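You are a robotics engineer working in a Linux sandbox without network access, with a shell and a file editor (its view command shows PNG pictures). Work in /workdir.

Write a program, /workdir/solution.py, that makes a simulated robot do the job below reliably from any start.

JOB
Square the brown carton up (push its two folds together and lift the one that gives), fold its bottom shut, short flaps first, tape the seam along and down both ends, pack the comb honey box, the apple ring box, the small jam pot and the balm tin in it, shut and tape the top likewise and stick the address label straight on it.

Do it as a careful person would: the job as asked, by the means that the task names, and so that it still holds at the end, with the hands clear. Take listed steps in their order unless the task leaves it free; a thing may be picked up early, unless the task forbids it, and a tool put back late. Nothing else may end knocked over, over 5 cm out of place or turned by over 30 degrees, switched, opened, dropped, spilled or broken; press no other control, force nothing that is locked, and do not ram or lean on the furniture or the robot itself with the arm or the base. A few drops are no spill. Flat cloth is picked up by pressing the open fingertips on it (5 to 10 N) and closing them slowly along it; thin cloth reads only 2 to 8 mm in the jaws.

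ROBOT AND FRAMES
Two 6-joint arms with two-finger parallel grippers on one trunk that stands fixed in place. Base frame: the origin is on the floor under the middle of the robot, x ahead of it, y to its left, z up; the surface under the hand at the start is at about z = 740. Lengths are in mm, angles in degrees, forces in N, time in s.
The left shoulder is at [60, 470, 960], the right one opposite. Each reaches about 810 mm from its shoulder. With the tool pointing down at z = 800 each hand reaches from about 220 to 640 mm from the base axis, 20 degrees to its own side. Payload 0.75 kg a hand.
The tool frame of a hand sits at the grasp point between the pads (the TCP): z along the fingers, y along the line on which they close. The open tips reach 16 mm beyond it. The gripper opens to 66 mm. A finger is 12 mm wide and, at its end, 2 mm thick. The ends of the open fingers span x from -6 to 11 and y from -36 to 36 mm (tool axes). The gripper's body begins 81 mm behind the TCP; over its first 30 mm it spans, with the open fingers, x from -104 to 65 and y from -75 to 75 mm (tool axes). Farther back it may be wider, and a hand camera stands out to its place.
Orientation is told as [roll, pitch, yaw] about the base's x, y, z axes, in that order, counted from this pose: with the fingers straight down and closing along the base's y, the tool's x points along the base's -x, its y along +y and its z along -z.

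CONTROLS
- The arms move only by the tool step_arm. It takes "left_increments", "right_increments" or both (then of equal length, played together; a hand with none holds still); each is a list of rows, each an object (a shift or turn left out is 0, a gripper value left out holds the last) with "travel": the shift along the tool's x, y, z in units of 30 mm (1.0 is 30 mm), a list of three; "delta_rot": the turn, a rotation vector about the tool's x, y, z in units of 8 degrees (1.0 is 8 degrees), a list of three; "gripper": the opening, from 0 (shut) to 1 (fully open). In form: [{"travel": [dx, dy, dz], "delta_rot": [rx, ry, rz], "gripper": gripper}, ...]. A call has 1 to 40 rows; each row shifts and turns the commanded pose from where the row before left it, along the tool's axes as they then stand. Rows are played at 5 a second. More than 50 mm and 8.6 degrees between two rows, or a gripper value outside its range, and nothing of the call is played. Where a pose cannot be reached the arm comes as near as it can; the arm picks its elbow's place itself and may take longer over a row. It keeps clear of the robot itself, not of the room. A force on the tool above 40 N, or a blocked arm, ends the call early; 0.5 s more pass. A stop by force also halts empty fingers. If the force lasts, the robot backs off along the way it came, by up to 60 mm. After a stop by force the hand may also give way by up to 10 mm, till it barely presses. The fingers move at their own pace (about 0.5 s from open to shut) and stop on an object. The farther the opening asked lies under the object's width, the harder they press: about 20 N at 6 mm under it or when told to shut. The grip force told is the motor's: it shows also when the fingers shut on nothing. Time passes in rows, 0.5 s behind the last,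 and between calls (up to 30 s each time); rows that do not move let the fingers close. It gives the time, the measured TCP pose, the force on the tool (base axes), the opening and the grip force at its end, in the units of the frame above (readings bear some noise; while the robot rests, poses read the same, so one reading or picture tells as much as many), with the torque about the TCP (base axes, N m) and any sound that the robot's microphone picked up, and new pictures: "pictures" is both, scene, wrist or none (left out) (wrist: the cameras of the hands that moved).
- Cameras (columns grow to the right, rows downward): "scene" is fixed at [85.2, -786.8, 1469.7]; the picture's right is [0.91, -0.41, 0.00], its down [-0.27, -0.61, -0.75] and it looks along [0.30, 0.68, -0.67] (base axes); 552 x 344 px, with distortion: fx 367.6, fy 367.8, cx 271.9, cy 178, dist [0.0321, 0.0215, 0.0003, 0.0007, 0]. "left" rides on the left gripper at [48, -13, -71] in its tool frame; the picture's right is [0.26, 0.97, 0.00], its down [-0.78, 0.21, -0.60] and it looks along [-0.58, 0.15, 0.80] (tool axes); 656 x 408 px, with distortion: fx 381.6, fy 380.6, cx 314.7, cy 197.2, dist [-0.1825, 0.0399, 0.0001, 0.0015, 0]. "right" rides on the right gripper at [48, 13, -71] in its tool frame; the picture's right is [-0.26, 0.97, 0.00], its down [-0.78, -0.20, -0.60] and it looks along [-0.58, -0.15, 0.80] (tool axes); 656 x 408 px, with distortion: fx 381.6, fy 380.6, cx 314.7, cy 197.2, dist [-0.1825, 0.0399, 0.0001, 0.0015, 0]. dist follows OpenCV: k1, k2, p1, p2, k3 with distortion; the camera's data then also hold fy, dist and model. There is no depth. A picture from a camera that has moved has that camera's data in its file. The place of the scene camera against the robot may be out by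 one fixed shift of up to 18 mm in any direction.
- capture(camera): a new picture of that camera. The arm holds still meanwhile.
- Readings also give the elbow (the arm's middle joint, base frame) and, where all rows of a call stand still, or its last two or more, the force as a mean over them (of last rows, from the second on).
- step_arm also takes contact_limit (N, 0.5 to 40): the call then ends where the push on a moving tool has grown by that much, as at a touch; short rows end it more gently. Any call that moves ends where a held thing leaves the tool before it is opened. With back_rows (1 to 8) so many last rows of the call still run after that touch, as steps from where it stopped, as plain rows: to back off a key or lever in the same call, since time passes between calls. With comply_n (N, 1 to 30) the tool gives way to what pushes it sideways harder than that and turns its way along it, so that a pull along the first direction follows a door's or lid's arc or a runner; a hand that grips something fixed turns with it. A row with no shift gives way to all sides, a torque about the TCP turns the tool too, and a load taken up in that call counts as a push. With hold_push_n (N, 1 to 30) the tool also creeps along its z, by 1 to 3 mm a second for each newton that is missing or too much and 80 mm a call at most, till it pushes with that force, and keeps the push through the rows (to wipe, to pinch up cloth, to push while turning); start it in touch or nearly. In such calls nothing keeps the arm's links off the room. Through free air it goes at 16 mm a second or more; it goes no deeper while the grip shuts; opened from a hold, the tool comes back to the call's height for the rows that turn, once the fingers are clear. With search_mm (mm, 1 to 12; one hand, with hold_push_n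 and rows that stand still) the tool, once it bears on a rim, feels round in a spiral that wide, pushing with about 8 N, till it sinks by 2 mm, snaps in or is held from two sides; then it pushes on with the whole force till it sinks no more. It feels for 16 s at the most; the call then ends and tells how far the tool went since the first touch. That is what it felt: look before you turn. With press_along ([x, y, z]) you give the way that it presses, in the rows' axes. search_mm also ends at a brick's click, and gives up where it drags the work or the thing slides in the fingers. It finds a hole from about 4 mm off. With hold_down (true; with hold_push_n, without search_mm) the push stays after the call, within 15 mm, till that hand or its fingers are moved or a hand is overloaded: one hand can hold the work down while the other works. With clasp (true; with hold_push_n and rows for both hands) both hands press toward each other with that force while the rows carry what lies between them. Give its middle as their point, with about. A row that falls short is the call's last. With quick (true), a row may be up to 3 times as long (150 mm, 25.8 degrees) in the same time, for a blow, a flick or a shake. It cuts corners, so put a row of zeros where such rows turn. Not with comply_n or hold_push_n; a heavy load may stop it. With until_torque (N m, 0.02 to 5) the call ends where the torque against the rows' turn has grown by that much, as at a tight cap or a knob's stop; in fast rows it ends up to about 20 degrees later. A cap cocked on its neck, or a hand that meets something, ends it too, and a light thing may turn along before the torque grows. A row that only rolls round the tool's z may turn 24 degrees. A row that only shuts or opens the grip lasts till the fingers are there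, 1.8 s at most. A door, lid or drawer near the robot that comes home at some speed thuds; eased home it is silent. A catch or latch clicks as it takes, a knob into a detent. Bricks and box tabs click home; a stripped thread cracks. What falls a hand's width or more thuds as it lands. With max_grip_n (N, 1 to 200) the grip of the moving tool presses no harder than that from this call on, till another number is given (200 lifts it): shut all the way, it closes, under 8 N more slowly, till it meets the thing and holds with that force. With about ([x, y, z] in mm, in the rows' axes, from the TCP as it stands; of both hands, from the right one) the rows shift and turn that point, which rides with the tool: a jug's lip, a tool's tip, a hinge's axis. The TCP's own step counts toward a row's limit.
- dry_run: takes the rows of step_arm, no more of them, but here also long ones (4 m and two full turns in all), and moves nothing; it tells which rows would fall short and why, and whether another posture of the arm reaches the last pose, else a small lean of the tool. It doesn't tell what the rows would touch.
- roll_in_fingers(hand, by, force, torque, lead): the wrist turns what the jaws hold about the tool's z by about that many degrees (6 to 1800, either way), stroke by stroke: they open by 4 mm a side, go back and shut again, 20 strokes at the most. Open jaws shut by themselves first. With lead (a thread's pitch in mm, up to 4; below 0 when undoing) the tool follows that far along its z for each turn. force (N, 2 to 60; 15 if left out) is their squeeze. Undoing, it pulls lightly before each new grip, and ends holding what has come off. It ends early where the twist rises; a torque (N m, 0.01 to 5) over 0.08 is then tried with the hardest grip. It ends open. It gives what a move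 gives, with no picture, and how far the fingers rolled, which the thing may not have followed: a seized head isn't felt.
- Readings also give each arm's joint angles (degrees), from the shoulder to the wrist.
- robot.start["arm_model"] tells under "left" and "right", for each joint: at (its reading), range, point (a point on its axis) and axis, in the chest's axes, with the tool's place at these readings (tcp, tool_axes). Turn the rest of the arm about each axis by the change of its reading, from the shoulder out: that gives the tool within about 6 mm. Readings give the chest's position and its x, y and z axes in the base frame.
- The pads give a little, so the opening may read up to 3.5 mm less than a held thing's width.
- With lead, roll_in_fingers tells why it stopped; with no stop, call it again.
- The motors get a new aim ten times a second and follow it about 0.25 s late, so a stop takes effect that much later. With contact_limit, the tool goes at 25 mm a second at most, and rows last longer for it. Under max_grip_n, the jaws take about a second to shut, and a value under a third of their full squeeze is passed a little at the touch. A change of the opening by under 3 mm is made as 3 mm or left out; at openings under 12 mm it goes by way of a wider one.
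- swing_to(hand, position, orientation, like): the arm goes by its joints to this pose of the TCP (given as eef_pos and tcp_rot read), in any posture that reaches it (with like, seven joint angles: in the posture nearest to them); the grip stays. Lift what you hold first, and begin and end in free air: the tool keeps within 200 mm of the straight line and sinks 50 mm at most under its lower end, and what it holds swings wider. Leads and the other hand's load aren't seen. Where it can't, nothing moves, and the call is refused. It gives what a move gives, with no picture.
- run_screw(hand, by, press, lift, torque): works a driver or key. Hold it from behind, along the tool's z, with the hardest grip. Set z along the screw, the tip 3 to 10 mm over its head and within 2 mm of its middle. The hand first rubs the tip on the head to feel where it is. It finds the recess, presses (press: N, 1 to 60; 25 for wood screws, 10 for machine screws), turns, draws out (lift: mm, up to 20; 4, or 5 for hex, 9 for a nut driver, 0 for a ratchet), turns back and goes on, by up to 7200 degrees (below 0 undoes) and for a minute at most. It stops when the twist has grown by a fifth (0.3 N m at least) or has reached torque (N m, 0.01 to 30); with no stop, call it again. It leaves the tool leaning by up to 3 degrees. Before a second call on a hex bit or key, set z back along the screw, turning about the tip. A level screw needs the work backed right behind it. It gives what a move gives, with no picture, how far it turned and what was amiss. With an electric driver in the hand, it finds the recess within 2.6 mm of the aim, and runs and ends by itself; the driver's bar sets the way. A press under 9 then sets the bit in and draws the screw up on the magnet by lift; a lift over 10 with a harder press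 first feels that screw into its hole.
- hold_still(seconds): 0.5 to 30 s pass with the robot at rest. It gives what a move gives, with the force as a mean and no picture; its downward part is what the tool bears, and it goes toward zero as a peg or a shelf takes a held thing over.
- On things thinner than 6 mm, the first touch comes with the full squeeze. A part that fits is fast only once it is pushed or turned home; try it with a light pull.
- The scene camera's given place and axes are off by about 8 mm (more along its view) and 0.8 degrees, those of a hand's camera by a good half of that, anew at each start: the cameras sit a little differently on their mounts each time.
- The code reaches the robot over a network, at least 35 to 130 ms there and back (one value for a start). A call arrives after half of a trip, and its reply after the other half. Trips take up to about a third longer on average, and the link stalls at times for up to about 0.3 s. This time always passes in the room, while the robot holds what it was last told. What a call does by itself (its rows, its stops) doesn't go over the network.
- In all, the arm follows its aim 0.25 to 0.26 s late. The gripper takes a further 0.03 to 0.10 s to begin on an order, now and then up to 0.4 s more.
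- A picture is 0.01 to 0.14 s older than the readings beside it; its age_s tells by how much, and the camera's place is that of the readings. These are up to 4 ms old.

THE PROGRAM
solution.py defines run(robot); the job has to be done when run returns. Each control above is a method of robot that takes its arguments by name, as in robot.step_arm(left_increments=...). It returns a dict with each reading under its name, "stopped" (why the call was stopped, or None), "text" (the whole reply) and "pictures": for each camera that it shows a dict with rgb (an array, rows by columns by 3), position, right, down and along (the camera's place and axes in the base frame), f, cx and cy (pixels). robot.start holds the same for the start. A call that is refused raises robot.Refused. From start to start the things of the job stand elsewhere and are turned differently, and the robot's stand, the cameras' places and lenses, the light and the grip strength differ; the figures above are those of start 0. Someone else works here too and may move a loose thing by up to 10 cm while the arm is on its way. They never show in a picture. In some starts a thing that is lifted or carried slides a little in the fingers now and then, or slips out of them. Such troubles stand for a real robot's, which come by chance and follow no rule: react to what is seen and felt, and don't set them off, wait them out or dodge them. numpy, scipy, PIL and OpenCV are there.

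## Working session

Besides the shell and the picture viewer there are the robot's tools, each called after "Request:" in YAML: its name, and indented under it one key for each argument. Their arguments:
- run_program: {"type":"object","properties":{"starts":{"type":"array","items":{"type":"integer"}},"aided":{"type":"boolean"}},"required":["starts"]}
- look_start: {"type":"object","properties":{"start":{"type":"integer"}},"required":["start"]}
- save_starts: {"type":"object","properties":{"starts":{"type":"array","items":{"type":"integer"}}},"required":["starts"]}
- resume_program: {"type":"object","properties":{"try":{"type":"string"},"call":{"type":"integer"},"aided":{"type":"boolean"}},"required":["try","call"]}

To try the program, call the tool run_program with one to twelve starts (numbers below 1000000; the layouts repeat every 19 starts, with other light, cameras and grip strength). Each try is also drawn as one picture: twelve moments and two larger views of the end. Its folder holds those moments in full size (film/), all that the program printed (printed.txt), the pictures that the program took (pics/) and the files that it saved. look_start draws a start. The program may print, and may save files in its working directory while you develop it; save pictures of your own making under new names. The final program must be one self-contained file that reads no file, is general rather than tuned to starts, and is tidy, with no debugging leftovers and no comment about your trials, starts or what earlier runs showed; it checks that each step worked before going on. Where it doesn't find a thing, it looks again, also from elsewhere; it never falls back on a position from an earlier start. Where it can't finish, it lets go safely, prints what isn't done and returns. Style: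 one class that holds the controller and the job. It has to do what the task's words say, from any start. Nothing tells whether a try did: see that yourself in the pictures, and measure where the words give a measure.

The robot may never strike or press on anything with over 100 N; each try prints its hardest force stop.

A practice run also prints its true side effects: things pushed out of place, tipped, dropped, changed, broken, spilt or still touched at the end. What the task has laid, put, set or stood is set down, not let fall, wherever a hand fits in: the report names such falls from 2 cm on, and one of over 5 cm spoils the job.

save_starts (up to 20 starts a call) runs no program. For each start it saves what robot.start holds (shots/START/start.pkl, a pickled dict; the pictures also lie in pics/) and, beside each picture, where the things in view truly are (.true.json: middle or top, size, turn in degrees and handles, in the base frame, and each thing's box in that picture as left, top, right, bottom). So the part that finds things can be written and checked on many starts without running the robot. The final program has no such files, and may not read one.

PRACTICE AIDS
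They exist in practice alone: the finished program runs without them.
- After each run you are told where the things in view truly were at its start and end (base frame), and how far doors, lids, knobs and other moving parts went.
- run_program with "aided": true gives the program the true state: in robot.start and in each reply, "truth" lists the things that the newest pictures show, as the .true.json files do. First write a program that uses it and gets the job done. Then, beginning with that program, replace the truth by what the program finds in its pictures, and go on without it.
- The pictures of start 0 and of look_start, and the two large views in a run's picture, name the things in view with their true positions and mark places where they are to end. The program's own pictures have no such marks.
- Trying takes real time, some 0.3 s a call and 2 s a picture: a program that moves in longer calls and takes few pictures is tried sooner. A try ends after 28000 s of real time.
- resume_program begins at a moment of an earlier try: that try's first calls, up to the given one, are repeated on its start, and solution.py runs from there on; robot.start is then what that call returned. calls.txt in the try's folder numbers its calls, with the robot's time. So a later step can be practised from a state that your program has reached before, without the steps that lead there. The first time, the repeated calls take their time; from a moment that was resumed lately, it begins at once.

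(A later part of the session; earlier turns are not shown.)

Request:
run_program:
  starts: [19,20,22,26,27,29,33,34,35,36]
  aided: true

```text
start 19: the program ran to its end; ended at 442 s after 172 calls; force stops 0; side effects: none; picture: runs/059_start19/film.png
truly, at the start (base frame, mm): brown carton middle [358.0, -195.0, 742.0], turned -90.0 degrees; comb honey box middle [294.0, -3.0, 755.0], turned -97.0 degrees; brown carton inside top [313.0, -195.0, 828.0], turned -90.0 degrees; apple ring box middle [444.0, 189.0, 758.0], turned 153.0 degrees; small jam pot middle [253.0, 130.0, 759.0], turned -90.0 degrees; balm tin middle [337.0, 169.0, 753.0], turned -168.0 degrees; address label middle [503.0, 50.0, 815.0], turned -90.0 degrees; label feeder middle [529.0, 50.0, 777.0], turned -90.0 degrees; brown carton left wall middle [358.0, -160.0, 749.0], turned to 2.0 degrees (shut 90.0, open 0.0); brown carton front bottom flap middle [264.0, -195.0, 742.0], turned to 0.0 degrees (shut 90.0, open 0.0); brown carton left bottom flap middle [268.0, -160.0, 749.0], turned to 0.0 degrees (shut 90.0, open 0.0); brown carton back wall middle [358.0, -365.0, 752.0], turned to 178.0 degrees (shut 90.0, open 0.0); brown carton back bottom flap middle [264.0, -365.0, 752.0], turned to 0.0 degrees (shut 90.0, open 0.0); brown carton left top flap middle [448.0, -160.0, 749.0], turned to 0.0 degrees (shut 90.0, open 0.0); brown carton front top flap middle [452.0, -195.0, 742.0], turned to 0.0 degrees (shut 90.0, open 0.0); brown carton back top flap middle [452.0, -365.0, 752.0], turned to 0.0 degrees (shut 90.0, open 0.0)
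truly, at the end (base frame, mm): brown carton middle [361.0, -198.0, 742.0], turned -93.0 degrees; comb honey box middle [294.0, -3.0, 755.0], turned -97.0 degrees; brown carton inside top [316.0, -195.0, 828.0], turned -93.0 degrees; apple ring box middle [444.0, 189.0, 758.0], turned 153.0 degrees; small jam pot middle [253.0, 130.0, 759.0], turned -90.0 degrees; balm tin middle [337.0, 169.0, 753.0], turned -168.0 degrees; address label middle [503.0, 50.0, 815.0], turned -90.0 degrees; brown carton back wall middle [351.0, -367.0, 752.0], turned to 178.0 degrees (shut 90.0, open 0.0); brown carton back bottom flap middle [257.0, -362.0, 751.0], turned to 0.4 degrees (shut 90.0, open 0.0); brown carton right wall middle [349.0, -402.0, 745.0], turned to 2.0 degrees (shut 90.0, open 0.0); brown carton right bottom flap middle [259.0, -397.0, 745.0], turned to -0.0 degrees (shut 90.0, open 0.0); brown carton left bottom flap middle [273.0, -157.0, 749.0], turned to 0.1 degrees (shut 90.0, open 0.0); brown carton left wall middle [363.0, -163.0, 749.0], turned to 2.0 degrees (shut 90.0, open 0.0); brown carton back top flap middle [444.0, -373.0, 751.0], turned to 0.4 degrees (shut 90.0, open 0.0); brown carton right top flap middle [438.0, -408.0, 745.0], turned to -0.0 degrees (shut 90.0, open 0.0); label feeder middle [529.0, 50.0, 777.0], turned -90.0 degrees
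truly, parts that move: brown carton left wall turns from 90 (shut) to 0 (open) degrees: 2 at the start, 2 to 2 on the way, 2 at the end; brown carton front bottom flap turns from 90 (shut) to 0 (open) degrees: 0 at the start, 0 to 0 on the way, 0 at the end; brown carton left bottom flap turns from 90 (shut) to 0 (open) degrees: 0 at the start, 0 to 0.1 on the way, 0.1 at the end; brown carton back wall turns from 90 (shut) to 0 (open) degrees: 178 at the start, 178 to 178 on the way, 178 at the end; brown carton back bottom flap turns from 90 (shut) to 0 (open) degrees: 0 at the start, 0 to 0.4 on the way, 0.4 at the end; brown carton left top flap turns from 90 (shut) to 0 (open) degrees: 0 at the start, 0 to 0.1 on the way, 0.1 at the end; brown carton front top flap turns from 90 (shut) to 0 (open) degrees: 0 at the start, 0 to 0 on the way, 0 at the end; brown carton back top flap turns from 90 (shut) to 0 (open) degrees: 0 at the start, 0 to 0.4 on the way, 0.4 at the end

start 20: the program ran to its end; ended at 1055 s after 389 calls; force stops 0; side effects: parcel back bottom is still touched; parcel front bottom is still touched; picture: runs/059_start20/film.png
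truly, at the start (base frame, mm): brown carton middle [384.0, -203.0, 742.0], turned -56.0 degrees; comb honey box middle [293.0, 64.0, 755.0], turned -79.0 degrees; brown carton inside top [347.0, -228.0, 828.0], turned -56.0 degrees; apple ring box middle [407.0, 52.0, 758.0], turned -104.0 degrees; small jam pot middle [423.0, 242.0, 759.0], turned 70.0 degrees; balm tin middle [315.0, 192.0, 753.0], turned 165.0 degrees; address label middle [541.0, 137.0, 815.0], turned -61.0 degrees; brown carton left wall middle [364.0, -174.0, 749.0], turned to 2.0 degrees (shut 90.0, open 0.0); brown carton left bottom flap middle [289.0, -225.0, 749.0], turned to 0.0 degrees (shut 90.0, open 0.0); brown carton front bottom flap middle [306.0, -256.0, 742.0], turned to 0.0 degrees (shut 90.0, open 0.0); brown carton left top flap middle [438.0, -124.0, 749.0], turned to 0.0 degrees (shut 90.0, open 0.0); brown carton back wall middle [479.0, -344.0, 752.0], turned to 178.0 degrees (shut 90.0, open 0.0); brown carton front top flap middle [461.0, -151.0, 742.0], turned to 0.0 degrees (shut 90.0, open 0.0); brown carton back bottom flap middle [401.0, -397.0, 752.0], turned to 0.0 degrees (shut 90.0, open 0.0); brown carton back top flap middle [557.0, -291.0, 752.0], turned to 0.0 degrees (shut 90.0, open 0.0); label feeder middle [564.0, 150.0, 777.0], turned -61.0 degrees
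truly, at the end (base frame, mm): brown carton middle [286.0, -216.0, 876.0], turned -71.0 degrees; comb honey box middle [293.0, 64.0, 755.0], turned -79.0 degrees; brown carton inside top [368.0, -187.0, 921.0], turned -71.0 degrees; small jam pot middle [423.0, 242.0, 759.0], turned 70.0 degrees; balm tin middle [315.0, 192.0, 753.0], turned 165.0 degrees; address label middle [541.0, 137.0, 815.0], turned -61.0 degrees; brown carton left bottom flap middle [342.0, -113.0, 923.0], turned to 90.0 degrees (shut 90.0, open 0.0); brown carton left wall middle [328.0, -72.0, 876.0], turned to 89.8 degrees (shut 90.0, open 0.0); brown carton back bottom flap middle [409.0, -173.0, 927.0], turned to 90.3 degrees (shut 90.0, open 0.0); brown carton front bottom flap middle [327.0, -202.0, 927.0], turned to 90.2 degrees (shut 90.0, open 0.0); brown carton back wall middle [450.0, -159.0, 876.0], turned to 90.2 degrees (shut 90.0, open 0.0); brown carton right bottom flap middle [394.0, -262.0, 923.0], turned to 90.0 degrees (shut 90.0, open 0.0); brown carton front top flap middle [287.0, -216.0, 783.0], turned to 1.4 degrees (shut 90.0, open 0.0); brown carton right wall middle [408.0, -302.0, 876.0], turned to 89.8 degrees (shut 90.0, open 0.0); brown carton right top flap middle [408.0, -302.0, 787.0], turned to 0.0 degrees (shut 90.0, open 0.0); label feeder middle [564.0, 150.0, 777.0], turned -61.0 degrees
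truly, parts that move: brown carton left wall turns from 90 (shut) to 0 (open) degrees: 2 at the start, 2 to 135 on the way, 89.8 at the end; brown carton left bottom flap turns from 90 (shut) to 0 (open) degrees: 0 at the start, 0 to 100.7 on the way, 90 at the end; brown carton front bottom flap turns from 90 (shut) to 0 (open) degrees: 0 at the start, -1.5 to 90.3 on the way, 90.2 at the end; brown carton left top flap turns from 90 (shut) to 0 (open) degrees: 0 at the start, 0 to 0 on the way, -0 at the end; brown carton back wall turns from 90 (shut) to 0 (open) degrees: 178 at the start, 45 to 178 on the way, 90.2 at the end; brown carton front top flap turns from 90 (shut) to 0 (open) degrees: 0 at the start, -3.5 to 4 on the way, 1.4 at the end; brown carton back bottom flap turns from 90 (shut) to 0 (open) degrees: 0 at the start, -2.3 to 90.3 on the way, 90.3 at the end; brown carton back top flap turns from 90 (shut) to 0 (open) degrees: 0 at the start, -0.8 to 2.8 on the way, -0.8 at the end

start 22: the program ran to its end; ended at 534 s after 203 calls; force stops 1, the hardest at 40 N; side effects: none; picture: runs/059_start22/film.png
truly, at the start (base frame, mm): brown carton middle [294.0, -265.0, 742.0], turned -94.0 degrees; comb honey box middle [256.0, -34.0, 755.0], turned -109.0 degrees; brown carton inside top [250.0, -262.0, 828.0], turned -94.0 degrees; apple ring box middle [384.0, 16.0, 758.0], turned -4.0 degrees; small jam pot middle [450.0, 108.0, 759.0], turned -10.0 degrees; balm tin middle [256.0, 122.0, 753.0], turned -121.0 degrees; address label middle [530.0, 12.0, 815.0], turned -90.0 degrees; label feeder middle [556.0, 12.0, 777.0], turned -90.0 degrees; brown carton back top flap middle [376.0, -441.0, 752.0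], turned to 0.0 degrees (shut 90.0, open 0.0); brown carton back wall middle [282.0, -434.0, 752.0], turned to 178.0 degrees (shut 90.0, open 0.0); brown carton front top flap middle [388.0, -272.0, 742.0], turned to 0.0 degrees (shut 90.0, open 0.0); brown carton left top flap middle [386.0, -236.0, 749.0], turned to 0.0 degrees (shut 90.0, open 0.0); brown carton left wall middle [297.0, -230.0, 749.0], turned to 2.0 degrees (shut 90.0, open 0.0); brown carton back bottom flap middle [188.0, -428.0, 752.0], turned to 0.0 degrees (shut 90.0, open 0.0); brown carton front bottom flap middle [200.0, -258.0, 742.0], turned to 0.0 degrees (shut 90.0, open 0.0); brown carton left bottom flap middle [207.0, -223.0, 749.0], turned to 0.0 degrees (shut 90.0, open 0.0)
truly, at the end (base frame, mm): brown carton middle [366.0, -226.0, 742.0], turned -87.0 degrees; comb honey box middle [256.0, -34.0, 755.0], turned -109.0 degrees; brown carton inside top [321.0, -229.0, 828.0], turned -87.0 degrees; apple ring box middle [384.0, 16.0, 758.0], turned -4.0 degrees; small jam pot middle [450.0, 108.0, 759.0], turned -10.0 degrees; balm tin middle [256.0, 122.0, 753.0], turned -121.0 degrees; address label middle [530.0, 12.0, 815.0], turned -90.0 degrees; brown carton back bottom flap middle [282.0, -401.0, 751.0], turned to 0.4 degrees (shut 90.0, open 0.0); brown carton back wall middle [375.0, -396.0, 752.0], turned to 178.0 degrees (shut 90.0, open 0.0); brown carton left wall middle [364.0, -191.0, 749.0], turned to 2.0 degrees (shut 90.0, open 0.0); brown carton left bottom flap middle [274.0, -196.0, 749.0], turned to -0.9 degrees (shut 90.0, open 0.0); brown carton back top flap middle [469.0, -391.0, 752.0], turned to -0.3 degrees (shut 90.0, open 0.0); brown carton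 left top flap middle [454.0, -186.0, 749.0], turned to 0.1 degrees (shut 90.0, open 0.0); label feeder middle [556.0, 12.0, 777.0], turned -90.0 degrees; brown carton front bottom flap middle [272.0, -231.0, 742.0], turned to 0.8 degrees (shut 90.0, open 0.0); brown carton front top flap middle [460.0, -221.0, 742.0], turned to 0.3 degrees (shut 90.0, open 0.0)
truly, parts that move: brown carton back top flap turns from 90 (shut) to 0 (open) degrees: 0 at the start, -0.3 to 0.2 on the way, -0.3 at the end; brown carton back wall turns from 90 (shut) to 0 (open) degrees: 178 at the start, 177.2 to 178 on the way, 178 at the end; brown carton front top flap turns from 90 (shut) to 0 (open) degrees: 0 at the start, 0 to 0.3 on the way, 0.3 at the end; brown carton left top flap turns from 90 (shut) to 0 (open) degrees: 0 at the start, 0 to 0.1 on the way, 0.1 at the end; brown carton left wall turns from 90 (shut) to 0 (open) degrees: 2 at the start, 2 to 2.8 on the way, 2 at the end; brown carton back bottom flap turns from 90 (shut) to 0 (open) degrees: 0 at the start, 0 to 0.6 on the way, 0.4 at the end; brown carton front bottom flap turns from 90 (shut) to 0 (open) degrees: 0 at the start, 0 to 1.1 on the way, 0.8 at the end; brown carton left bottom flap turns from 90 (shut) to 0 (open) degrees: 0 at the start, -1.1 to 0 on the way, -0.9 at the end

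start 26: the program ran to its end; ended at 1826 s after 686 calls; force stops 7, the hardest at 40 N; side effects: parcel back is still touched; parcel left is still touched; parcel gun is still touched; parcel rings does not stay where it was left; parcel balm does not stay where it was left; parcel gun does not stay where it was left; picture: runs/059_start26/film.png
truly, at the start (base frame, mm): brown carton middle [470.0, -139.0, 742.0], turned -98.0 degrees; comb honey box middle [339.0, 100.0, 755.0], turned -120.0 degrees; brown carton inside top [425.0, -133.0, 828.0], turned -98.0 degrees; apple ring box middle [471.0, 123.0, 758.0], turned 76.0 degrees; small jam pot middle [416.0, 277.0, 759.0], turned 4.0 degrees; balm tin middle [597.0, 286.0, 753.0], turned -86.0 degrees; address label middle [659.0, 148.0, 815.0], turned -121.0 degrees; brown carton left bottom flap middle [385.0, -92.0, 749.0], turned to 0.0 degrees (shut 90.0, open 0.0); brown carton front bottom flap middle [377.0, -127.0, 742.0], turned to 0.0 degrees (shut 90.0, open 0.0); brown carton left wall middle [474.0, -104.0, 749.0], turned to 2.0 degrees (shut 90.0, open 0.0); brown carton back bottom flap middle [354.0, -295.0, 752.0], turned to 0.0 degrees (shut 90.0, open 0.0); brown carton back wall middle [447.0, -308.0, 752.0], turned to 178.0 degrees (shut 90.0, open 0.0); brown carton left top flap middle [563.0, -116.0, 749.0], turned to 0.0 degrees (shut 90.0, open 0.0); brown carton front top flap middle [563.0, -152.0, 742.0], turned to 0.0 degrees (shut 90.0, open 0.0); label feeder middle [681.0, 134.0, 777.0], turned -121.0 degrees
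truly, at the end (base frame, mm): brown carton middle [385.0, 46.0, 795.0], turned -58.0 degrees; balm tin middle [320.0, -40.0, 761.0], turned 165.0 degrees; address label middle [659.0, 148.0, 815.0], turned -121.0 degrees; red tape gun middle [345.0, -89.0, 1005.0], turned -60.0 degrees; brown carton back top flap middle [261.0, -31.0, 876.0], turned to 42.5 degrees (shut 90.0, open 0.0); brown carton left top flap middle [269.0, 66.0, 841.0], turned to 89.0 degrees (shut 90.0, open 0.0); brown carton front top flap middle [348.0, 24.0, 855.0], turned to 76.6 degrees (shut 90.0, open 0.0); brown carton right top flap middle [352.0, -67.0, 842.0], turned to 88.9 degrees (shut 90.0, open 0.0); brown carton left wall middle [246.0, 103.0, 794.0], turned to 89.8 degrees (shut 90.0, open 0.0); brown carton back wall middle [238.0, -46.0, 793.0], turned to 90.2 degrees (shut 90.0, open 0.0); brown carton right wall middle [376.0, -104.0, 794.0], turned to 89.8 degrees (shut 90.0, open 0.0)
truly, parts that move: brown carton left bottom flap turns from 90 (shut) to 0 (open) degrees: 0 at the start, 0 to 102.8 on the way, 89.7 at the end; brown carton front bottom flap turns from 90 (shut) to 0 (open) degrees: 0 at the start, 0 to 90.3 on the way, 89.2 at the end; brown carton left wall turns from 90 (shut) to 0 (open) degrees: 2 at the start, 2 to 132 on the way, 89.8 at the end; brown carton back bottom flap turns from 90 (shut) to 0 (open) degrees: 0 at the start, -4.8 to 90.3 on the way, 89.2 at the end; brown carton back wall turns from 90 (shut) to 0 (open) degrees: 178 at the start, 48 to 178 on the way, 90.2 at the end; brown carton left top flap turns from 90 (shut) to 0 (open) degrees: 0 at the start, 0 to 94.4 on the way, 89 at the end; brown carton front top flap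 turns from 90 (shut) to 0 (open) degrees: 0 at the start, -3.4 to 90 on the way, 76.6 at the end; brown carton back top flap turns from 90 (shut) to 0 (open) degrees: 0 at the start, -1.5 to 90.3 on the way, 42.5 at the end

start 27: the program ran to its end; ended at 1665 s after 620 calls; force stops 0; side effects: none; picture: runs/059_start27/film.png
truly, at the start (base frame, mm): brown carton middle [375.0, -170.0, 742.0], turned -70.0 degrees; comb honey box middle [359.0, 90.0, 755.0], turned -89.0 degrees; brown carton inside top [333.0, -185.0, 828.0], turned -70.0 degrees; apple ring box middle [442.0, 56.0, 758.0], turned -71.0 degrees; small jam pot middle [336.0, 205.0, 759.0], turned 107.0 degrees; balm tin middle [434.0, 209.0, 753.0], turned 89.0 degrees; address label middle [570.0, 88.0, 815.0], turned -68.0 degrees; label feeder middle [594.0, 98.0, 777.0], turned -68.0 degrees; brown carton left bottom flap middle [278.0, -167.0, 749.0], turned to 0.0 degrees (shut 90.0, open 0.0); brown carton left top flap middle [448.0, -107.0, 749.0], turned to 0.0 degrees (shut 90.0, open 0.0); brown carton left wall middle [363.0, -137.0, 749.0], turned to 2.0 degrees (shut 90.0, open 0.0); brown carton front bottom flap middle [287.0, -201.0, 742.0], turned to 0.0 degrees (shut 90.0, open 0.0); brown carton front top flap middle [463.0, -138.0, 742.0], turned to 0.0 degrees (shut 90.0, open 0.0); brown carton back bottom flap middle [343.0, -361.0, 752.0], turned to 0.0 degrees (shut 90.0, open 0.0); brown carton back wall middle [432.0, -330.0, 752.0], turned to 178.0 degrees (shut 90.0, open 0.0); brown carton right bottom flap middle [359.0, -393.0, 745.0], turned to -0.0 degrees (shut 90.0, open 0.0)
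truly, at the end (base frame, mm): brown carton middle [465.0, -172.0, 792.0], turned -65.0 degrees; address label middle [422.0, -191.0, 845.0], turned -158.0 degrees; brown carton right top flap middle [419.0, -281.0, 839.0], turned to 89.9 degrees (shut 90.0, open 0.0); brown carton back top flap middle [347.0, -228.0, 843.0], turned to 90.2 degrees (shut 90.0, open 0.0); brown carton front top flap middle [426.0, -190.0, 843.0], turned to 90.2 degrees (shut 90.0, open 0.0); brown carton right wall middle [437.0, -320.0, 792.0], turned to 89.3 degrees (shut 90.0, open 0.0); brown carton back wall middle [308.0, -246.0, 792.0], turned to 90.7 degrees (shut 90.0, open 0.0); brown carton left top flap middle [354.0, -137.0, 839.0], turned to 89.9 degrees (shut 90.0, open 0.0); red tape gun middle [513.0, -505.0, 769.0], turned 5.0 degrees; brown carton left wall middle [336.0, -98.0, 792.0], turned to 89.3 degrees (shut 90.0, open 0.0); label feeder middle [594.0, 98.0, 777.0], turned -68.0 degrees
truly, parts that move: brown carton left bottom flap turns from 90 (shut) to 0 (open) degrees: 0 at the start, 0 to 101.6 on the way, 89.7 at the end; brown carton left top flap turns from 90 (shut) to 0 (open) degrees: 0 at the start, 0 to 95.3 on the way, 89.9 at the end; brown carton left wall turns from 90 (shut) to 0 (open) degrees: 2 at the start, 2 to 132.9 on the way, 89.3 at the end; brown carton front bottom flap turns from 90 (shut) to 0 (open) degrees: 0 at the start, -1.5 to 90.3 on the way, 90 at the end; brown carton front top flap turns from 90 (shut) to 0 (open) degrees: 0 at the start, -2.4 to 90.3 on the way, 90.2 at the end; brown carton back bottom flap turns from 90 (shut) to 0 (open) degrees: 0 at the start, -2.6 to 90.3 on the way, 90 at the end; brown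 carton back wall turns from 90 (shut) to 0 (open) degrees: 178 at the start, 47.1 to 178 on the way, 90.7 at the end; brown carton right bottom flap turns from 90 (shut) to 0 (open) degrees: -0 at the start, -0 to 96.1 on the way, 89.7 at the end

start 29: the program ran to its end; ended at 448 s after 150 calls; force stops 0; side effects: parcel back bottom is still touched; parcel front bottom is still touched; parcel gun is still touched; picture: runs/059_start29/film.png
truly, at the start (base frame, mm): brown carton middle [446.0, -108.0, 742.0], turned -95.0 degrees; comb honey box middle [247.0, 149.0, 755.0], turned -67.0 degrees; brown carton inside top [401.0, -104.0, 828.0], turned -95.0 degrees; apple ring box middle [388.0, 98.0, 758.0], turned -163.0 degrees; small jam pot middle [265.0, 49.0, 759.0], turned 26.0 degrees; balm tin middle [372.0, 335.0, 753.0], turned 168.0 degrees; address label middle [523.0, 155.0, 815.0], turned -78.0 degrees; label feeder middle [548.0, 161.0, 777.0], turned -78.0 degrees; brown carton left bottom flap middle [359.0, -64.0, 749.0], turned to 0.0 degrees (shut 90.0, open 0.0); brown carton front bottom flap middle [352.0, -99.0, 742.0], turned to 0.0 degrees (shut 90.0, open 0.0); brown carton back bottom flap middle [336.0, -268.0, 752.0], turned to 0.0 degrees (shut 90.0, open 0.0); brown carton left wall middle [449.0, -73.0, 749.0], turned to 2.0 degrees (shut 90.0, open 0.0); brown carton right bottom flap middle [336.0, -304.0, 745.0], turned to -0.0 degrees (shut 90.0, open 0.0); brown carton back wall middle [429.0, -277.0, 752.0], turned to 178.0 degrees (shut 90.0, open 0.0); brown carton right wall middle [426.0, -312.0, 745.0], turned to 2.0 degrees (shut 90.0, open 0.0); brown carton left top flap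 middle [538.0, -82.0, 749.0], turned to 0.0 degrees (shut 90.0, open 0.0)
truly, at the end (base frame, mm): brown carton middle [305.0, -271.0, 876.0], turned -61.0 degrees; comb honey box middle [247.0, 149.0, 755.0], turned -67.0 degrees; brown carton inside top [381.0, -228.0, 921.0], turned -61.0 degrees; apple ring box middle [410.0, 178.0, 758.0], turned -163.0 degrees; small jam pot middle [265.0, 49.0, 759.0], turned 26.0 degrees; balm tin middle [372.0, 335.0, 753.0], turned 168.0 degrees; address label middle [523.0, 155.0, 815.0], turned -78.0 degrees; brown carton left bottom flap middle [343.0, -160.0, 925.0], turned to 88.1 degrees (shut 90.0, open 0.0); red tape gun middle [394.0, -626.0, 875.0], turned 7.0 degrees; brown carton front bottom flap middle [335.0, -254.0, 954.0], turned to 51.9 degrees (shut 90.0, open 0.0); brown carton back bottom flap middle [424.0, -204.0, 948.0], turned to 61.1 degrees (shut 90.0, open 0.0); brown carton back wall middle [457.0, -186.0, 876.0], turned to 90.0 degrees (shut 90.0, open 0.0); brown carton right bottom flap middle [419.0, -297.0, 925.0], turned to 88.0 degrees (shut 90.0, open 0.0); brown carton front top flap middle [306.0, -270.0, 783.0], turned to 1.1 degrees (shut 90.0, open 0.0); brown carton back top flap middle [458.0, -186.0, 783.0], turned to -0.7 degrees (shut 90.0, open 0.0); brown carton right wall middle [441.0, -335.0, 876.0], turned to 89.9 degrees (shut 90.0, open 0.0)
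truly, parts that move: brown carton left bottom flap turns from 90 (shut) to 0 (open) degrees: 0 at the start, -0.1 to 95.1 on the way, 88.1 at the end; brown carton front bottom flap turns from 90 (shut) to 0 (open) degrees: 0 at the start, 0 to 90.3 on the way, 51.9 at the end; brown carton back bottom flap turns from 90 (shut) to 0 (open) degrees: 0 at the start, -2.2 to 90.3 on the way, 61.1 at the end; brown carton left wall turns from 90 (shut) to 0 (open) degrees: 2 at the start, 2 to 135 on the way, 89.9 at the end; brown carton right bottom flap turns from 90 (shut) to 0 (open) degrees: -0 at the start, -0 to 96.5 on the way, 88 at the end; brown carton back wall turns from 90 (shut) to 0 (open) degrees: 178 at the start, 45 to 178 on the way, 90 at the end; brown carton right wall turns from 90 (shut) to 0 (open) degrees: 2 at the start, 2 to 102.1 on the way, 89.9 at the end; brown carton left top flap turns from 90 (shut) to 0 (open) degrees: 0 at the start, 0 to 0 on the way, -0 at the end

start 33: the program ran to its end; ended at 1225 s after 441 calls; force stops 0; side effects: none; picture: runs/059_start33/film.png
truly, at the start (base frame, mm): brown carton middle [321.0, -221.0, 742.0], turned -62.0 degrees; comb honey box middle [276.0, 1.0, 755.0], turned -122.0 degrees; brown carton inside top [281.0, -242.0, 828.0], turned -62.0 degrees; apple ring box middle [246.0, 182.0, 758.0], turned 151.0 degrees; small jam pot middle [367.0, 118.0, 759.0], turned -156.0 degrees; balm tin middle [451.0, 234.0, 753.0], turned 2.0 degrees; address label middle [490.0, 75.0, 815.0], turned -86.0 degrees; brown carton left wall middle [304.0, -190.0, 749.0], turned to 2.0 degrees (shut 90.0, open 0.0); brown carton left top flap middle [384.0, -148.0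, 749.0], turned to 0.0 degrees (shut 90.0, open 0.0); brown carton front top flap middle [404.0, -178.0, 742.0], turned to 0.0 degrees (shut 90.0, open 0.0); label feeder middle [516.0, 76.0, 777.0], turned -86.0 degrees; brown carton left bottom flap middle [225.0, -232.0, 749.0], turned to 0.0 degrees (shut 90.0, open 0.0); brown carton front bottom flap middle [237.0, -265.0, 742.0], turned to 0.0 degrees (shut 90.0, open 0.0); brown carton back wall middle [399.0, -372.0, 752.0], turned to 178.0 degrees (shut 90.0, open 0.0); brown carton back top flap middle [482.0, -328.0, 752.0], turned to 0.0 degrees (shut 90.0, open 0.0); brown carton back bottom flap middle [316.0, -415.0, 752.0], turned to 0.0 degrees (shut 90.0, open 0.0)
truly, at the end (base frame, mm): brown carton middle [455.0, -168.0, 792.0], turned -70.0 degrees; address label middle [416.0, -182.0, 845.0], turned -161.0 degrees; brown carton right top flap middle [401.0, -274.0, 839.0], turned to 89.9 degrees (shut 90.0, open 0.0); brown carton back top flap middle [334.0, -217.0, 843.0], turned to 90.2 degrees (shut 90.0, open 0.0); brown carton front top flap middle [414.0, -183.0, 843.0], turned to 90.2 degrees (shut 90.0, open 0.0); brown carton right wall middle [416.0, -314.0, 792.0], turned to 88.6 degrees (shut 90.0, open 0.0); brown carton back wall middle [293.0, -232.0, 792.0], turned to 91.4 degrees (shut 90.0, open 0.0); brown carton left top flap middle [348.0, -126.0, 839.0], turned to 89.9 degrees (shut 90.0, open 0.0); label feeder middle [516.0, 76.0, 777.0], turned -86.0 degrees; brown carton left wall middle [332.0, -86.0, 792.0], turned to 88.6 degrees (shut 90.0, open 0.0); red tape gun middle [368.0, -591.0, 769.0], turned 14.0 degrees
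truly, parts that move: brown carton left wall turns from 90 (shut) to 0 (open) degrees: 2 at the start, 2 to 134.6 on the way, 88.6 at the end; brown carton left top flap turns from 90 (shut) to 0 (open) degrees: 0 at the start, -0.1 to 90 on the way, 89.9 at the end; brown carton front top flap turns from 90 (shut) to 0 (open) degrees: 0 at the start, -2.5 to 90.3 on the way, 90.2 at the end; brown carton left bottom flap turns from 90 (shut) to 0 (open) degrees: 0 at the start, 0 to 95.6 on the way, 89.7 at the end; brown carton front bottom flap turns from 90 (shut) to 0 (open) degrees: 0 at the start, -1.5 to 90.3 on the way, 90.1 at the end; brown carton back wall turns from 90 (shut) to 0 (open) degrees: 178 at the start, 45.4 to 178 on the way, 91.4 at the end; brown carton back top flap turns from 90 (shut) to 0 (open) degrees: 0 at the start, -0.3 to 90.3 on the way, 90.2 at the end; brown carton back bottom flap turns from 90 (shut) to 0 (open) degrees: 0 at the start, -2.3 to 90.3 on the way, 90 at the end

start 34: the program ran to its end; ended at 355 s after 133 calls; force stops 1, the hardest at 47 N; side effects: none; picture: runs/059_start34/film.png
truly, at the start (base frame, mm): brown carton middle [408.0, -195.0, 742.0], turned -90.0 degrees; comb honey box middle [303.0, 20.0, 755.0], turned -87.0 degrees; brown carton inside top [363.0, -195.0, 828.0], turned -90.0 degrees; apple ring box middle [431.0, -2.0, 758.0], turned 57.0 degrees; small jam pot middle [301.0, 192.0, 759.0], turned -91.0 degrees; balm tin middle [433.0, 98.0, 753.0], turned 64.0 degrees; address label middle [553.0, 50.0, 815.0], turned -90.0 degrees; brown carton front bottom flap middle [314.0, -195.0, 742.0], turned to 0.0 degrees (shut 90.0, open 0.0); brown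 carton left wall middle [408.0, -160.0, 749.0], turned to 2.0 degrees (shut 90.0, open 0.0); brown carton left bottom flap middle [318.0, -160.0, 749.0], turned to 0.0 degrees (shut 90.0, open 0.0); brown carton back wall middle [408.0, -365.0, 752.0], turned to 178.0 degrees (shut 90.0, open 0.0); brown carton back bottom flap middle [314.0, -365.0, 752.0], turned to 0.0 degrees (shut 90.0, open 0.0); brown carton front top flap middle [502.0, -195.0, 742.0], turned to 0.0 degrees (shut 90.0, open 0.0); brown carton left top flap middle [498.0, -160.0, 749.0], turned to 0.0 degrees (shut 90.0, open 0.0); brown carton back top flap middle [502.0, -365.0, 752.0], turned to 0.0 degrees (shut 90.0, open 0.0); label feeder middle [579.0, 50.0, 777.0], turned -90.0 degrees
truly, at the end (base frame, mm): comb honey box middle [303.0, 20.0, 755.0], turned -87.0 degrees; apple ring box middle [432.0, 17.0, 758.0], turned 58.0 degrees; small jam pot middle [301.0, 192.0, 759.0], turned -91.0 degrees; balm tin middle [433.0, 98.0, 753.0], turned 64.0 degrees; address label middle [553.0, 50.0, 815.0], turned -90.0 degrees; brown carton back wall middle [317.0, -226.0, 914.0], turned to 98.2 degrees (shut 90.0, open 0.0); brown carton back top flap middle [410.0, -223.0, 913.0], turned to 1.1 degrees (shut 90.0, open 0.0); brown carton left wall middle [312.0, -92.0, 828.0], turned to 81.8 degrees (shut 90.0, open 0.0); brown carton right wall middle [320.0, -335.0, 828.0], turned to 81.8 degrees (shut 90.0, open 0.0); brown carton back bottom flap middle [231.0, -228.0, 889.0], turned to 35.1 degrees (shut 90.0, open 0.0); brown carton left top flap middle [402.0, -89.0, 828.0], turned to -0.1 degrees (shut 90.0, open 0.0); brown carton right bottom flap middle [230.0, -340.0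, 827.0], turned to -2.9 degrees (shut 90.0, open 0.0); brown carton left bottom flap middle [223.0, -96.0, 828.0], turned to 1.3 degrees (shut 90.0, open 0.0); brown carton right top flap middle [410.0, -332.0, 827.0], turned to 0.6 degrees (shut 90.0, open 0.0); brown carton front top flap middle [410.0, -199.0, 743.0], turned to 1.2 degrees (shut 90.0, open 0.0); brown carton front bottom flap middle [222.0, -205.0, 743.0], turned to 1.1 degrees (shut 90.0, open 0.0)
truly, parts that move: brown carton front bottom flap turns from 90 (shut) to 0 (open) degrees: 0 at the start, -0.9 to 1.1 on the way, 1.1 at the end; brown carton left wall turns from 90 (shut) to 0 (open) degrees: 2 at the start, 2 to 123.7 on the way, 81.8 at the end; brown carton left bottom flap turns from 90 (shut) to 0 (open) degrees: 0 at the start, 0 to 1.3 on the way, 1.3 at the end; brown carton back wall turns from 90 (shut) to 0 (open) degrees: 178 at the start, 56.3 to 178 on the way, 98.2 at the end; brown carton back bottom flap turns from 90 (shut) to 0 (open) degrees: 0 at the start, -3 to 63.5 on the way, 35.1 at the end; brown carton front top flap turns from 90 (shut) to 0 (open) degrees: 0 at the start, 0 to 9.8 on the way, 1.2 at the end; brown carton left top flap turns from 90 (shut) to 0 (open) degrees: 0 at the start, -0.3 to 0 on the way, -0.1 at the end; brown carton back top flap turns from 90 (shut) to 0 (open) degrees: 0 at the start, 0 to 1.1 on the way, 1.1 at the end

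start 35: the program ran to its end; ended at 576 s after 206 calls; force stops 0; side effects: parcel back bottom is still touched; parcel front bottom is still touched; parcel gun is still touched; picture: runs/059_start35/film.png
truly, at the start (base frame, mm): comb honey box middle [233.0, 55.0, 755.0], turned -85.0 degrees; brown carton inside top [272.0, -190.0, 828.0], turned -65.0 degrees; apple ring box middle [361.0, 55.0, 758.0], turned -58.0 degrees; small jam pot middle [253.0, 255.0, 759.0], turned -74.0 degrees; balm tin middle [235.0, 157.0, 753.0], turned 151.0 degrees; address label middle [525.0, 159.0, 815.0], turned -89.0 degrees; brown carton back top flap middle [470.0, -284.0, 752.0], turned to 0.0 degrees (shut 90.0, open 0.0); brown carton back wall middle [385.0, -324.0, 752.0], turned to 178.0 degrees (shut 90.0, open 0.0); leaflet middle [658.0, -254.0, 873.0], turned -92.0 degrees; label feeder middle [551.0, 160.0, 777.0], turned -89.0 degrees; brown carton left top flap middle [379.0, -101.0, 749.0], turned to 0.0 degrees (shut 90.0, open 0.0); brown carton back bottom flap middle [300.0, -364.0, 752.0], turned to 0.0 degrees (shut 90.0, open 0.0); brown carton right bottom flap middle [319.0, -395.0, 745.0], turned to -0.0 degrees (shut 90.0, open 0.0); brown carton left wall middle [298.0, -139.0, 749.0], turned to 2.0 degrees (shut 90.0, open 0.0); brown carton front top flap middle [398.0, -131.0, 742.0], turned to 0.0 degrees (shut 90.0, open 0.0); brown carton left bottom flap middle [216.0, -177.0, 749.0], turned to 0.0 degrees (shut 90.0, open 0.0)
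truly, at the end (base frame, mm): brown carton middle [317.0, -247.0, 876.0], turned -60.0 degrees; comb honey box middle [233.0, 55.0, 755.0], turned -85.0 degrees; brown carton inside top [392.0, -204.0, 921.0], turned -60.0 degrees; apple ring box middle [361.0, 55.0, 758.0], turned -58.0 degrees; small jam pot middle [253.0, 255.0, 759.0], turned -74.0 degrees; balm tin middle [235.0, 157.0, 753.0], turned 151.0 degrees; address label middle [525.0, 159.0, 815.0], turned -89.0 degrees; brown carton left bottom flap middle [353.0, -136.0, 923.0], turned to 90.0 degrees (shut 90.0, open 0.0); brown carton left wall middle [331.0, -98.0, 876.0], turned to 89.9 degrees (shut 90.0, open 0.0); red tape gun middle [495.0, -658.0, 875.0], turned 13.0 degrees; brown carton back bottom flap middle [430.0, -181.0, 927.0], turned to 90.3 degrees (shut 90.0, open 0.0); brown carton front bottom flap middle [355.0, -226.0, 927.0], turned to 90.3 degrees (shut 90.0, open 0.0); brown carton left top flap middle [331.0, -98.0, 787.0], turned to -0.1 degrees (shut 90.0, open 0.0); brown carton right bottom flap middle [432.0, -271.0, 923.0], turned to 90.0 degrees (shut 90.0, open 0.0); brown carton front top flap middle [318.0, -247.0, 783.0], turned to 0.4 degrees (shut 90.0, open 0.0); brown carton right top flap middle [454.0, -309.0, 787.0], turned to 0.0 degrees (shut 90.0, open 0.0)
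truly, parts that move: brown carton back top flap turns from 90 (shut) to 0 (open) degrees: 0 at the start, -0.1 to 3.1 on the way, 1.6 at the end; brown carton back wall turns from 90 (shut) to 0 (open) degrees: 178 at the start, 45 to 178 on the way, 90.1 at the end; brown carton left top flap turns from 90 (shut) to 0 (open) degrees: 0 at the start, -0.1 to 0 on the way, -0.1 at the end; brown carton back bottom flap turns from 90 (shut) to 0 (open) degrees: 0 at the start, -2.4 to 90.3 on the way, 90.3 at the end; brown carton right bottom flap turns from 90 (shut) to 0 (open) degrees: -0 at the start, -0 to 96.6 on the way, 90 at the end; brown carton left wall turns from 90 (shut) to 0 (open) degrees: 2 at the start, 2 to 135 on the way, 89.9 at the end; brown carton front top flap turns from 90 (shut) to 0 (open) degrees: 0 at the start, -2.2 to 4.2 on the way, 0.4 at the end; brown carton left bottom flap turns from 90 (shut) to 0 (open) degrees: 0 at the start, 0 to 96.5 on the way, 90 at the end

start 36: the program ran to its end; ended at 333 s after 115 calls; force stops 0; side effects: none; picture: runs/059_start36/film.png
truly, at the start (base frame, mm): brown carton middle [317.0, -241.0, 742.0], turned -61.0 degrees; comb honey box middle [268.0, 29.0, 755.0], turned -77.0 degrees; brown carton inside top [277.0, -262.0, 828.0], turned -61.0 degrees; apple ring box middle [372.0, 75.0, 758.0], turned 63.0 degrees; small jam pot middle [285.0, 141.0, 759.0], turned -8.0 degrees; balm tin middle [500.0, 156.0, 753.0], turned -61.0 degrees; address label middle [514.0, 24.0, 815.0], turned -109.0 degrees; brown carton back wall middle [398.0, -390.0, 752.0], turned to 178.0 degrees (shut 90.0, open 0.0); brown carton right wall middle [415.0, -421.0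, 745.0], turned to 2.0 degrees (shut 90.0, open 0.0); brown carton back top flap middle [480.0, -345.0, 752.0], turned to 0.0 degrees (shut 90.0, open 0.0); brown carton back bottom flap middle [315.0, -435.0, 752.0], turned to 0.0 degrees (shut 90.0, open 0.0); brown carton right bottom flap middle [336.0, -464.0, 745.0], turned to -0.0 degrees (shut 90.0, open 0.0); brown carton left wall middle [300.0, -210.0, 749.0], turned to 2.0 degrees (shut 90.0, open 0.0); brown carton front top flap middle [399.0, -196.0, 742.0], turned to 0.0 degrees (shut 90.0, open 0.0); brown carton front bottom flap middle [234.0, -286.0, 742.0], turned to 0.0 degrees (shut 90.0, open 0.0); brown carton left top flap middle [379.0, -167.0, 749.0], turned to 0.0 degrees (shut 90.0, open 0.0)
truly, at the end (base frame, mm): brown carton middle [303.0, -193.0, 742.0], turned -69.0 degrees; comb honey box middle [268.0, 29.0, 755.0], turned -77.0 degrees; brown carton inside top [262.0, -209.0, 828.0], turned -69.0 degrees; apple ring box middle [372.0, 75.0, 758.0], turned 63.0 degrees; small jam pot middle [285.0, 141.0, 759.0], turned -8.0 degrees; balm tin middle [500.0, 156.0, 753.0], turned -61.0 degrees; address label middle [514.0, 24.0, 815.0], turned -109.0 degrees; brown carton right bottom flap middle [293.0, -416.0, 745.0], turned to -0.0 degrees (shut 90.0, open 0.0); brown carton back bottom flap middle [277.0, -385.0, 752.0], turned to 0.0 degrees (shut 90.0, open 0.0); brown carton left wall middle [291.0, -160.0, 749.0], turned to 2.0 degrees (shut 90.0, open 0.0); brown carton left top flap middle [375.0, -128.0, 749.0], turned to 0.0 degrees (shut 90.0, open 0.0); brown carton right wall middle [377.0, -384.0, 745.0], turned to 2.0 degrees (shut 90.0, open 0.0); brown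 carton back wall middle [364.0, -351.0, 752.0], turned to 178.0 degrees (shut 90.0, open 0.0); brown carton left bottom flap middle [207.0, -192.0, 749.0], turned to 0.0 degrees (shut 90.0, open 0.0); brown carton front top flap middle [391.0, -159.0, 742.0], turned to 0.0 degrees (shut 90.0, open 0.0); brown carton front bottom flap middle [216.0, -226.0, 742.0], turned to 0.0 degrees (shut 90.0, open 0.0)
truly, parts that move: brown carton back wall turns from 90 (shut) to 0 (open) degrees: 178 at the start, 178 to 178 on the way, 178 at the end; brown carton right wall turns from 90 (shut) to 0 (open) degrees: 2 at the start, 2 to 2 on the way, 2 at the end; brown carton back top flap turns from 90 (shut) to 0 (open) degrees: 0 at the start, 0 to 0 on the way, 0 at the end; brown carton back bottom flap turns from 90 (shut) to 0 (open) degrees: 0 at the start, 0 to 0 on the way, 0 at the end; brown carton right bottom flap turns from 90 (shut) to 0 (open) degrees: -0 at the start, -0 to -0 on the way, -0 at the end; brown carton left wall turns from 90 (shut) to 0 (open) degrees: 2 at the start, 2 to 2 on the way, 2 at the end; brown carton front top flap turns from 90 (shut) to 0 (open) degrees: 0 at the start, 0 to 0 on the way, 0 at the end; brown carton front bottom flap turns from 90 (shut) to 0 (open) degrees: 0 at the start, 0 to 0 on the way, 0 at the end
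```

```bash
cd /workdir/dev; sort -k2 -n /tmp/mem.txt | tail -1; awk '{print $3}' /tmp/mem.txt | sort -n | awk '{a[NR]=$1} END{print a[int(NR/2)], a[NR]}'; for k in 19 22 36 34; do echo "-- $k"; grep -v "^  File\|^    " ../runs/059_start$k/out.txt | cut -c1-150; done
```

```text
 
-- 19
flat [363 -192.3 -89.4] (1909, 2124)
== lay_gun_ready #14 50s cpu23
  table, span [-1 -1 420 395] F [5 -3 2] [1 -1 -6]
#40 carton [362 -282] y-91 sq2 95/301 381/400 368/380
  table, span [-1 -1 420 395] F [8 -8 2] [-1 -0 -6]
#67 carton [362 -284] y-91 sq2 65/290 369/382 368/381
  table, span [5 -1 416 393] F [2 -4 1] [0 -0 -6]
#93 carton [362 -284] y-92 sq2 68/285 375/383 368/380
  table, span [5 -1 416 393] F [4 -8 3] [1 -1 -7]
#120 carton [360 -285] y-92 sq3 73/286 382/396 365/385
  table, span [9 -2 404 390] F [3 -8 2] [-0 -0 -6]
#146 carton [361 -275] y-93 sq2 69/285 367/383 361/377
  table, span [-1 -1 408 396] F [8 -9 2] [-1 0 -7]
#172 carton [361 -279] y-93 sq2 74/284 370/384 370/381
Traceback (most recent call last):
RuntimeError: the carton does not open

-- 22
flat [292 -266.8 -94.1] (1473, 2079)
  #14 find balm tin 0.66 [256 126 60] err [1 6 0]
== lay_gun_ready #14 51s cpu22
  #14 drag carton [30 30 0] 0
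#28 97s R[290 -353 769] e[1 0 0] F[-4 -1 -1] g19 STOP stopped in row 4 (right hand): the force on the tool passed its limit at 40 N (the readings are 
#32 carton [288 -347] y-94 sq2 224/300
  table, span [-1 -2 422 395] F [1 -1 -2] [7 -4 -5]
#59 carton [295 -352] y-91 sq2 74/303 286/354 296/363 [7 4 11 -2] true[1 0 1 -1 0 0 0 0]
  table, span [-0 -2 422 395] F [1 -2 -1] [5 -3 -6]
#85 carton [298 -356] y-89 sq3 88/275 273/323 261/321
  open_carton room 6 [-30, 20, 0, 0, 0]
  #85 drag carton [60 60 0] 0
#103 carton [362 -294] y-89 sq3 284/302
  table, span [-1 -2 412 391] F [1 0 0] [0 -1 -7]
#129 carton [364 -298] y-89 sq3 64/270 324/343 316/332
  table, span [-1 -2 405 391] F [6 -6 6] [1 -0 -7]
#153 carton [365 -302] y-88 sq3 62/268 321/332 319/327
  table, span [-1 -2 415 392] F [2 -2 1] [6 -1 -5]
#179 carton [367 -306] y-88 sq3 65/281 325/344 321/338
  table, span [-1 -2 404 390] F [6 -11 0] [4 -1 -5]
#203 carton [367 -312] y-87 sq3 62/275 319/340 315/337
Traceback (most recent call last):
RuntimeError: the carton does not open

-- 36
flat [319.2 -242.8 -61.5] (1678, 2144)
== lay_gun_ready #14 51s cpu22
  open_carton room 2 [30, 0, 30, 0, 0]
  #14 drag carton [-30 30 0] -24
#30 carton [337 -288] y-66 sq2 270/329
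  open_carton room -2 [15, 0, 0, 0, 0]
  #40 drag carton [0 0 0] -19
#57 carton [339 -287] y-67 sq2 289/348 [6 0 -1 0] true[0 0 0 0 0 0 0 0]
  open_carton room -8 [0, 0, 0, 0, 0]
  table, span [15 -2 405 393] F [2 -4 -2] [7 -2 -4]
#83 carton [335 -276] y-67 sq3 96/314 321/368 321/368
  open_carton room -10 [0, 0, 0, 0, 0]
  #83 drag carton [0 0 0] -18
#99 carton [337 -275] y-68 sq2 269/339
  open_carton room -24 [-30, 0, 0, 0, 0]
  #99 drag carton [0 0 0] -17
#115 carton [335 -274] y-69 sq2 278/342 [7 0 1 0] true[0 0 0 0 0 0 0 0]
  open_carton room -23 [-30, 0, 0, 0, -1.5]
Traceback (most recent call last):
RuntimeError: there is no room to open carton

-- 34
flat [407.6 -195.6 -90.3] (1466, 2118)
== lay_gun_ready #14 50s cpu22
  open_carton room -2 [-30, 20, -15, 0, 0]
  #14 drag carton [-90 -30 0] 0
#33 carton [342 -299] y-94 sq2 255/300 [5 8 -8 0] true[0 0 0 0 0 0 0 0]
  table, span [-2 -2 419 396] F [6 -8 6] [-0 -0 -7]
#57 carton [346 -303] y-93 sq2 110/258 294/340 292/342
  table, span [-2 -2 420 405] F [2 -0 4] [0 -6 -6]
#83 carton [341 -305] y-93 sq55 204/247 202/245 56/310 [15 3 -5 -1] true[0 0 0 0 0 0 0 0]
== open_up #83 234s cpu34
#103 carton [494 -101] y-73 sq96 81/167 154/305 err[-28 66 0 0 12] [15 3 -19 -1] true[-1 -2 36 1 1 1 1 0] CRUTCH
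LOST #108 carton [375 -203] y-69 sq84 45/247 65/419 err[-66 -10 -26 3 0] [-1 -2 36 1] true[-1 -2 36 1 1 1 1 0] CRUTCH
LOST #117 carton [375 -203] y-69 sq84 71/330 121/758 err[59 11 74 19 2] [-1 -2 36 1] true[1 -3 35 1 1 1 1 0] CRUTCH
== square_carton #117 321s cpu39
#121 330s R[322 -208 935] e[0 0 0] F[1 1 1] g66 STOP stopped in row 4 (right hand): the force on the tool passed its limit at 47 N (the readings are f
#124 carton [315 -214] y-89 sq82 93/126 [1 1 35 1] true[1 -3 35 1 1 1 1 0]
#127 carton [315 -214] y-88 sq82 128/159 [0 1 34 4] true[1 -3 35 1 1 1 1 0]
#133 carton [316 -213] y-88 sq82 191/228 [0 1 34 0] true[1 -3 35 1 1 1 1 0]
  crease_short_flaps room -inf [-7, 0]
Traceback (most recent call last):
RuntimeError: there is no room to crease short flaps
sort: cannot read: /tmp/mem.txt: No such file or directory
awk: fatal: cannot open file `/tmp/mem.txt' for reading: No such file or directory
```

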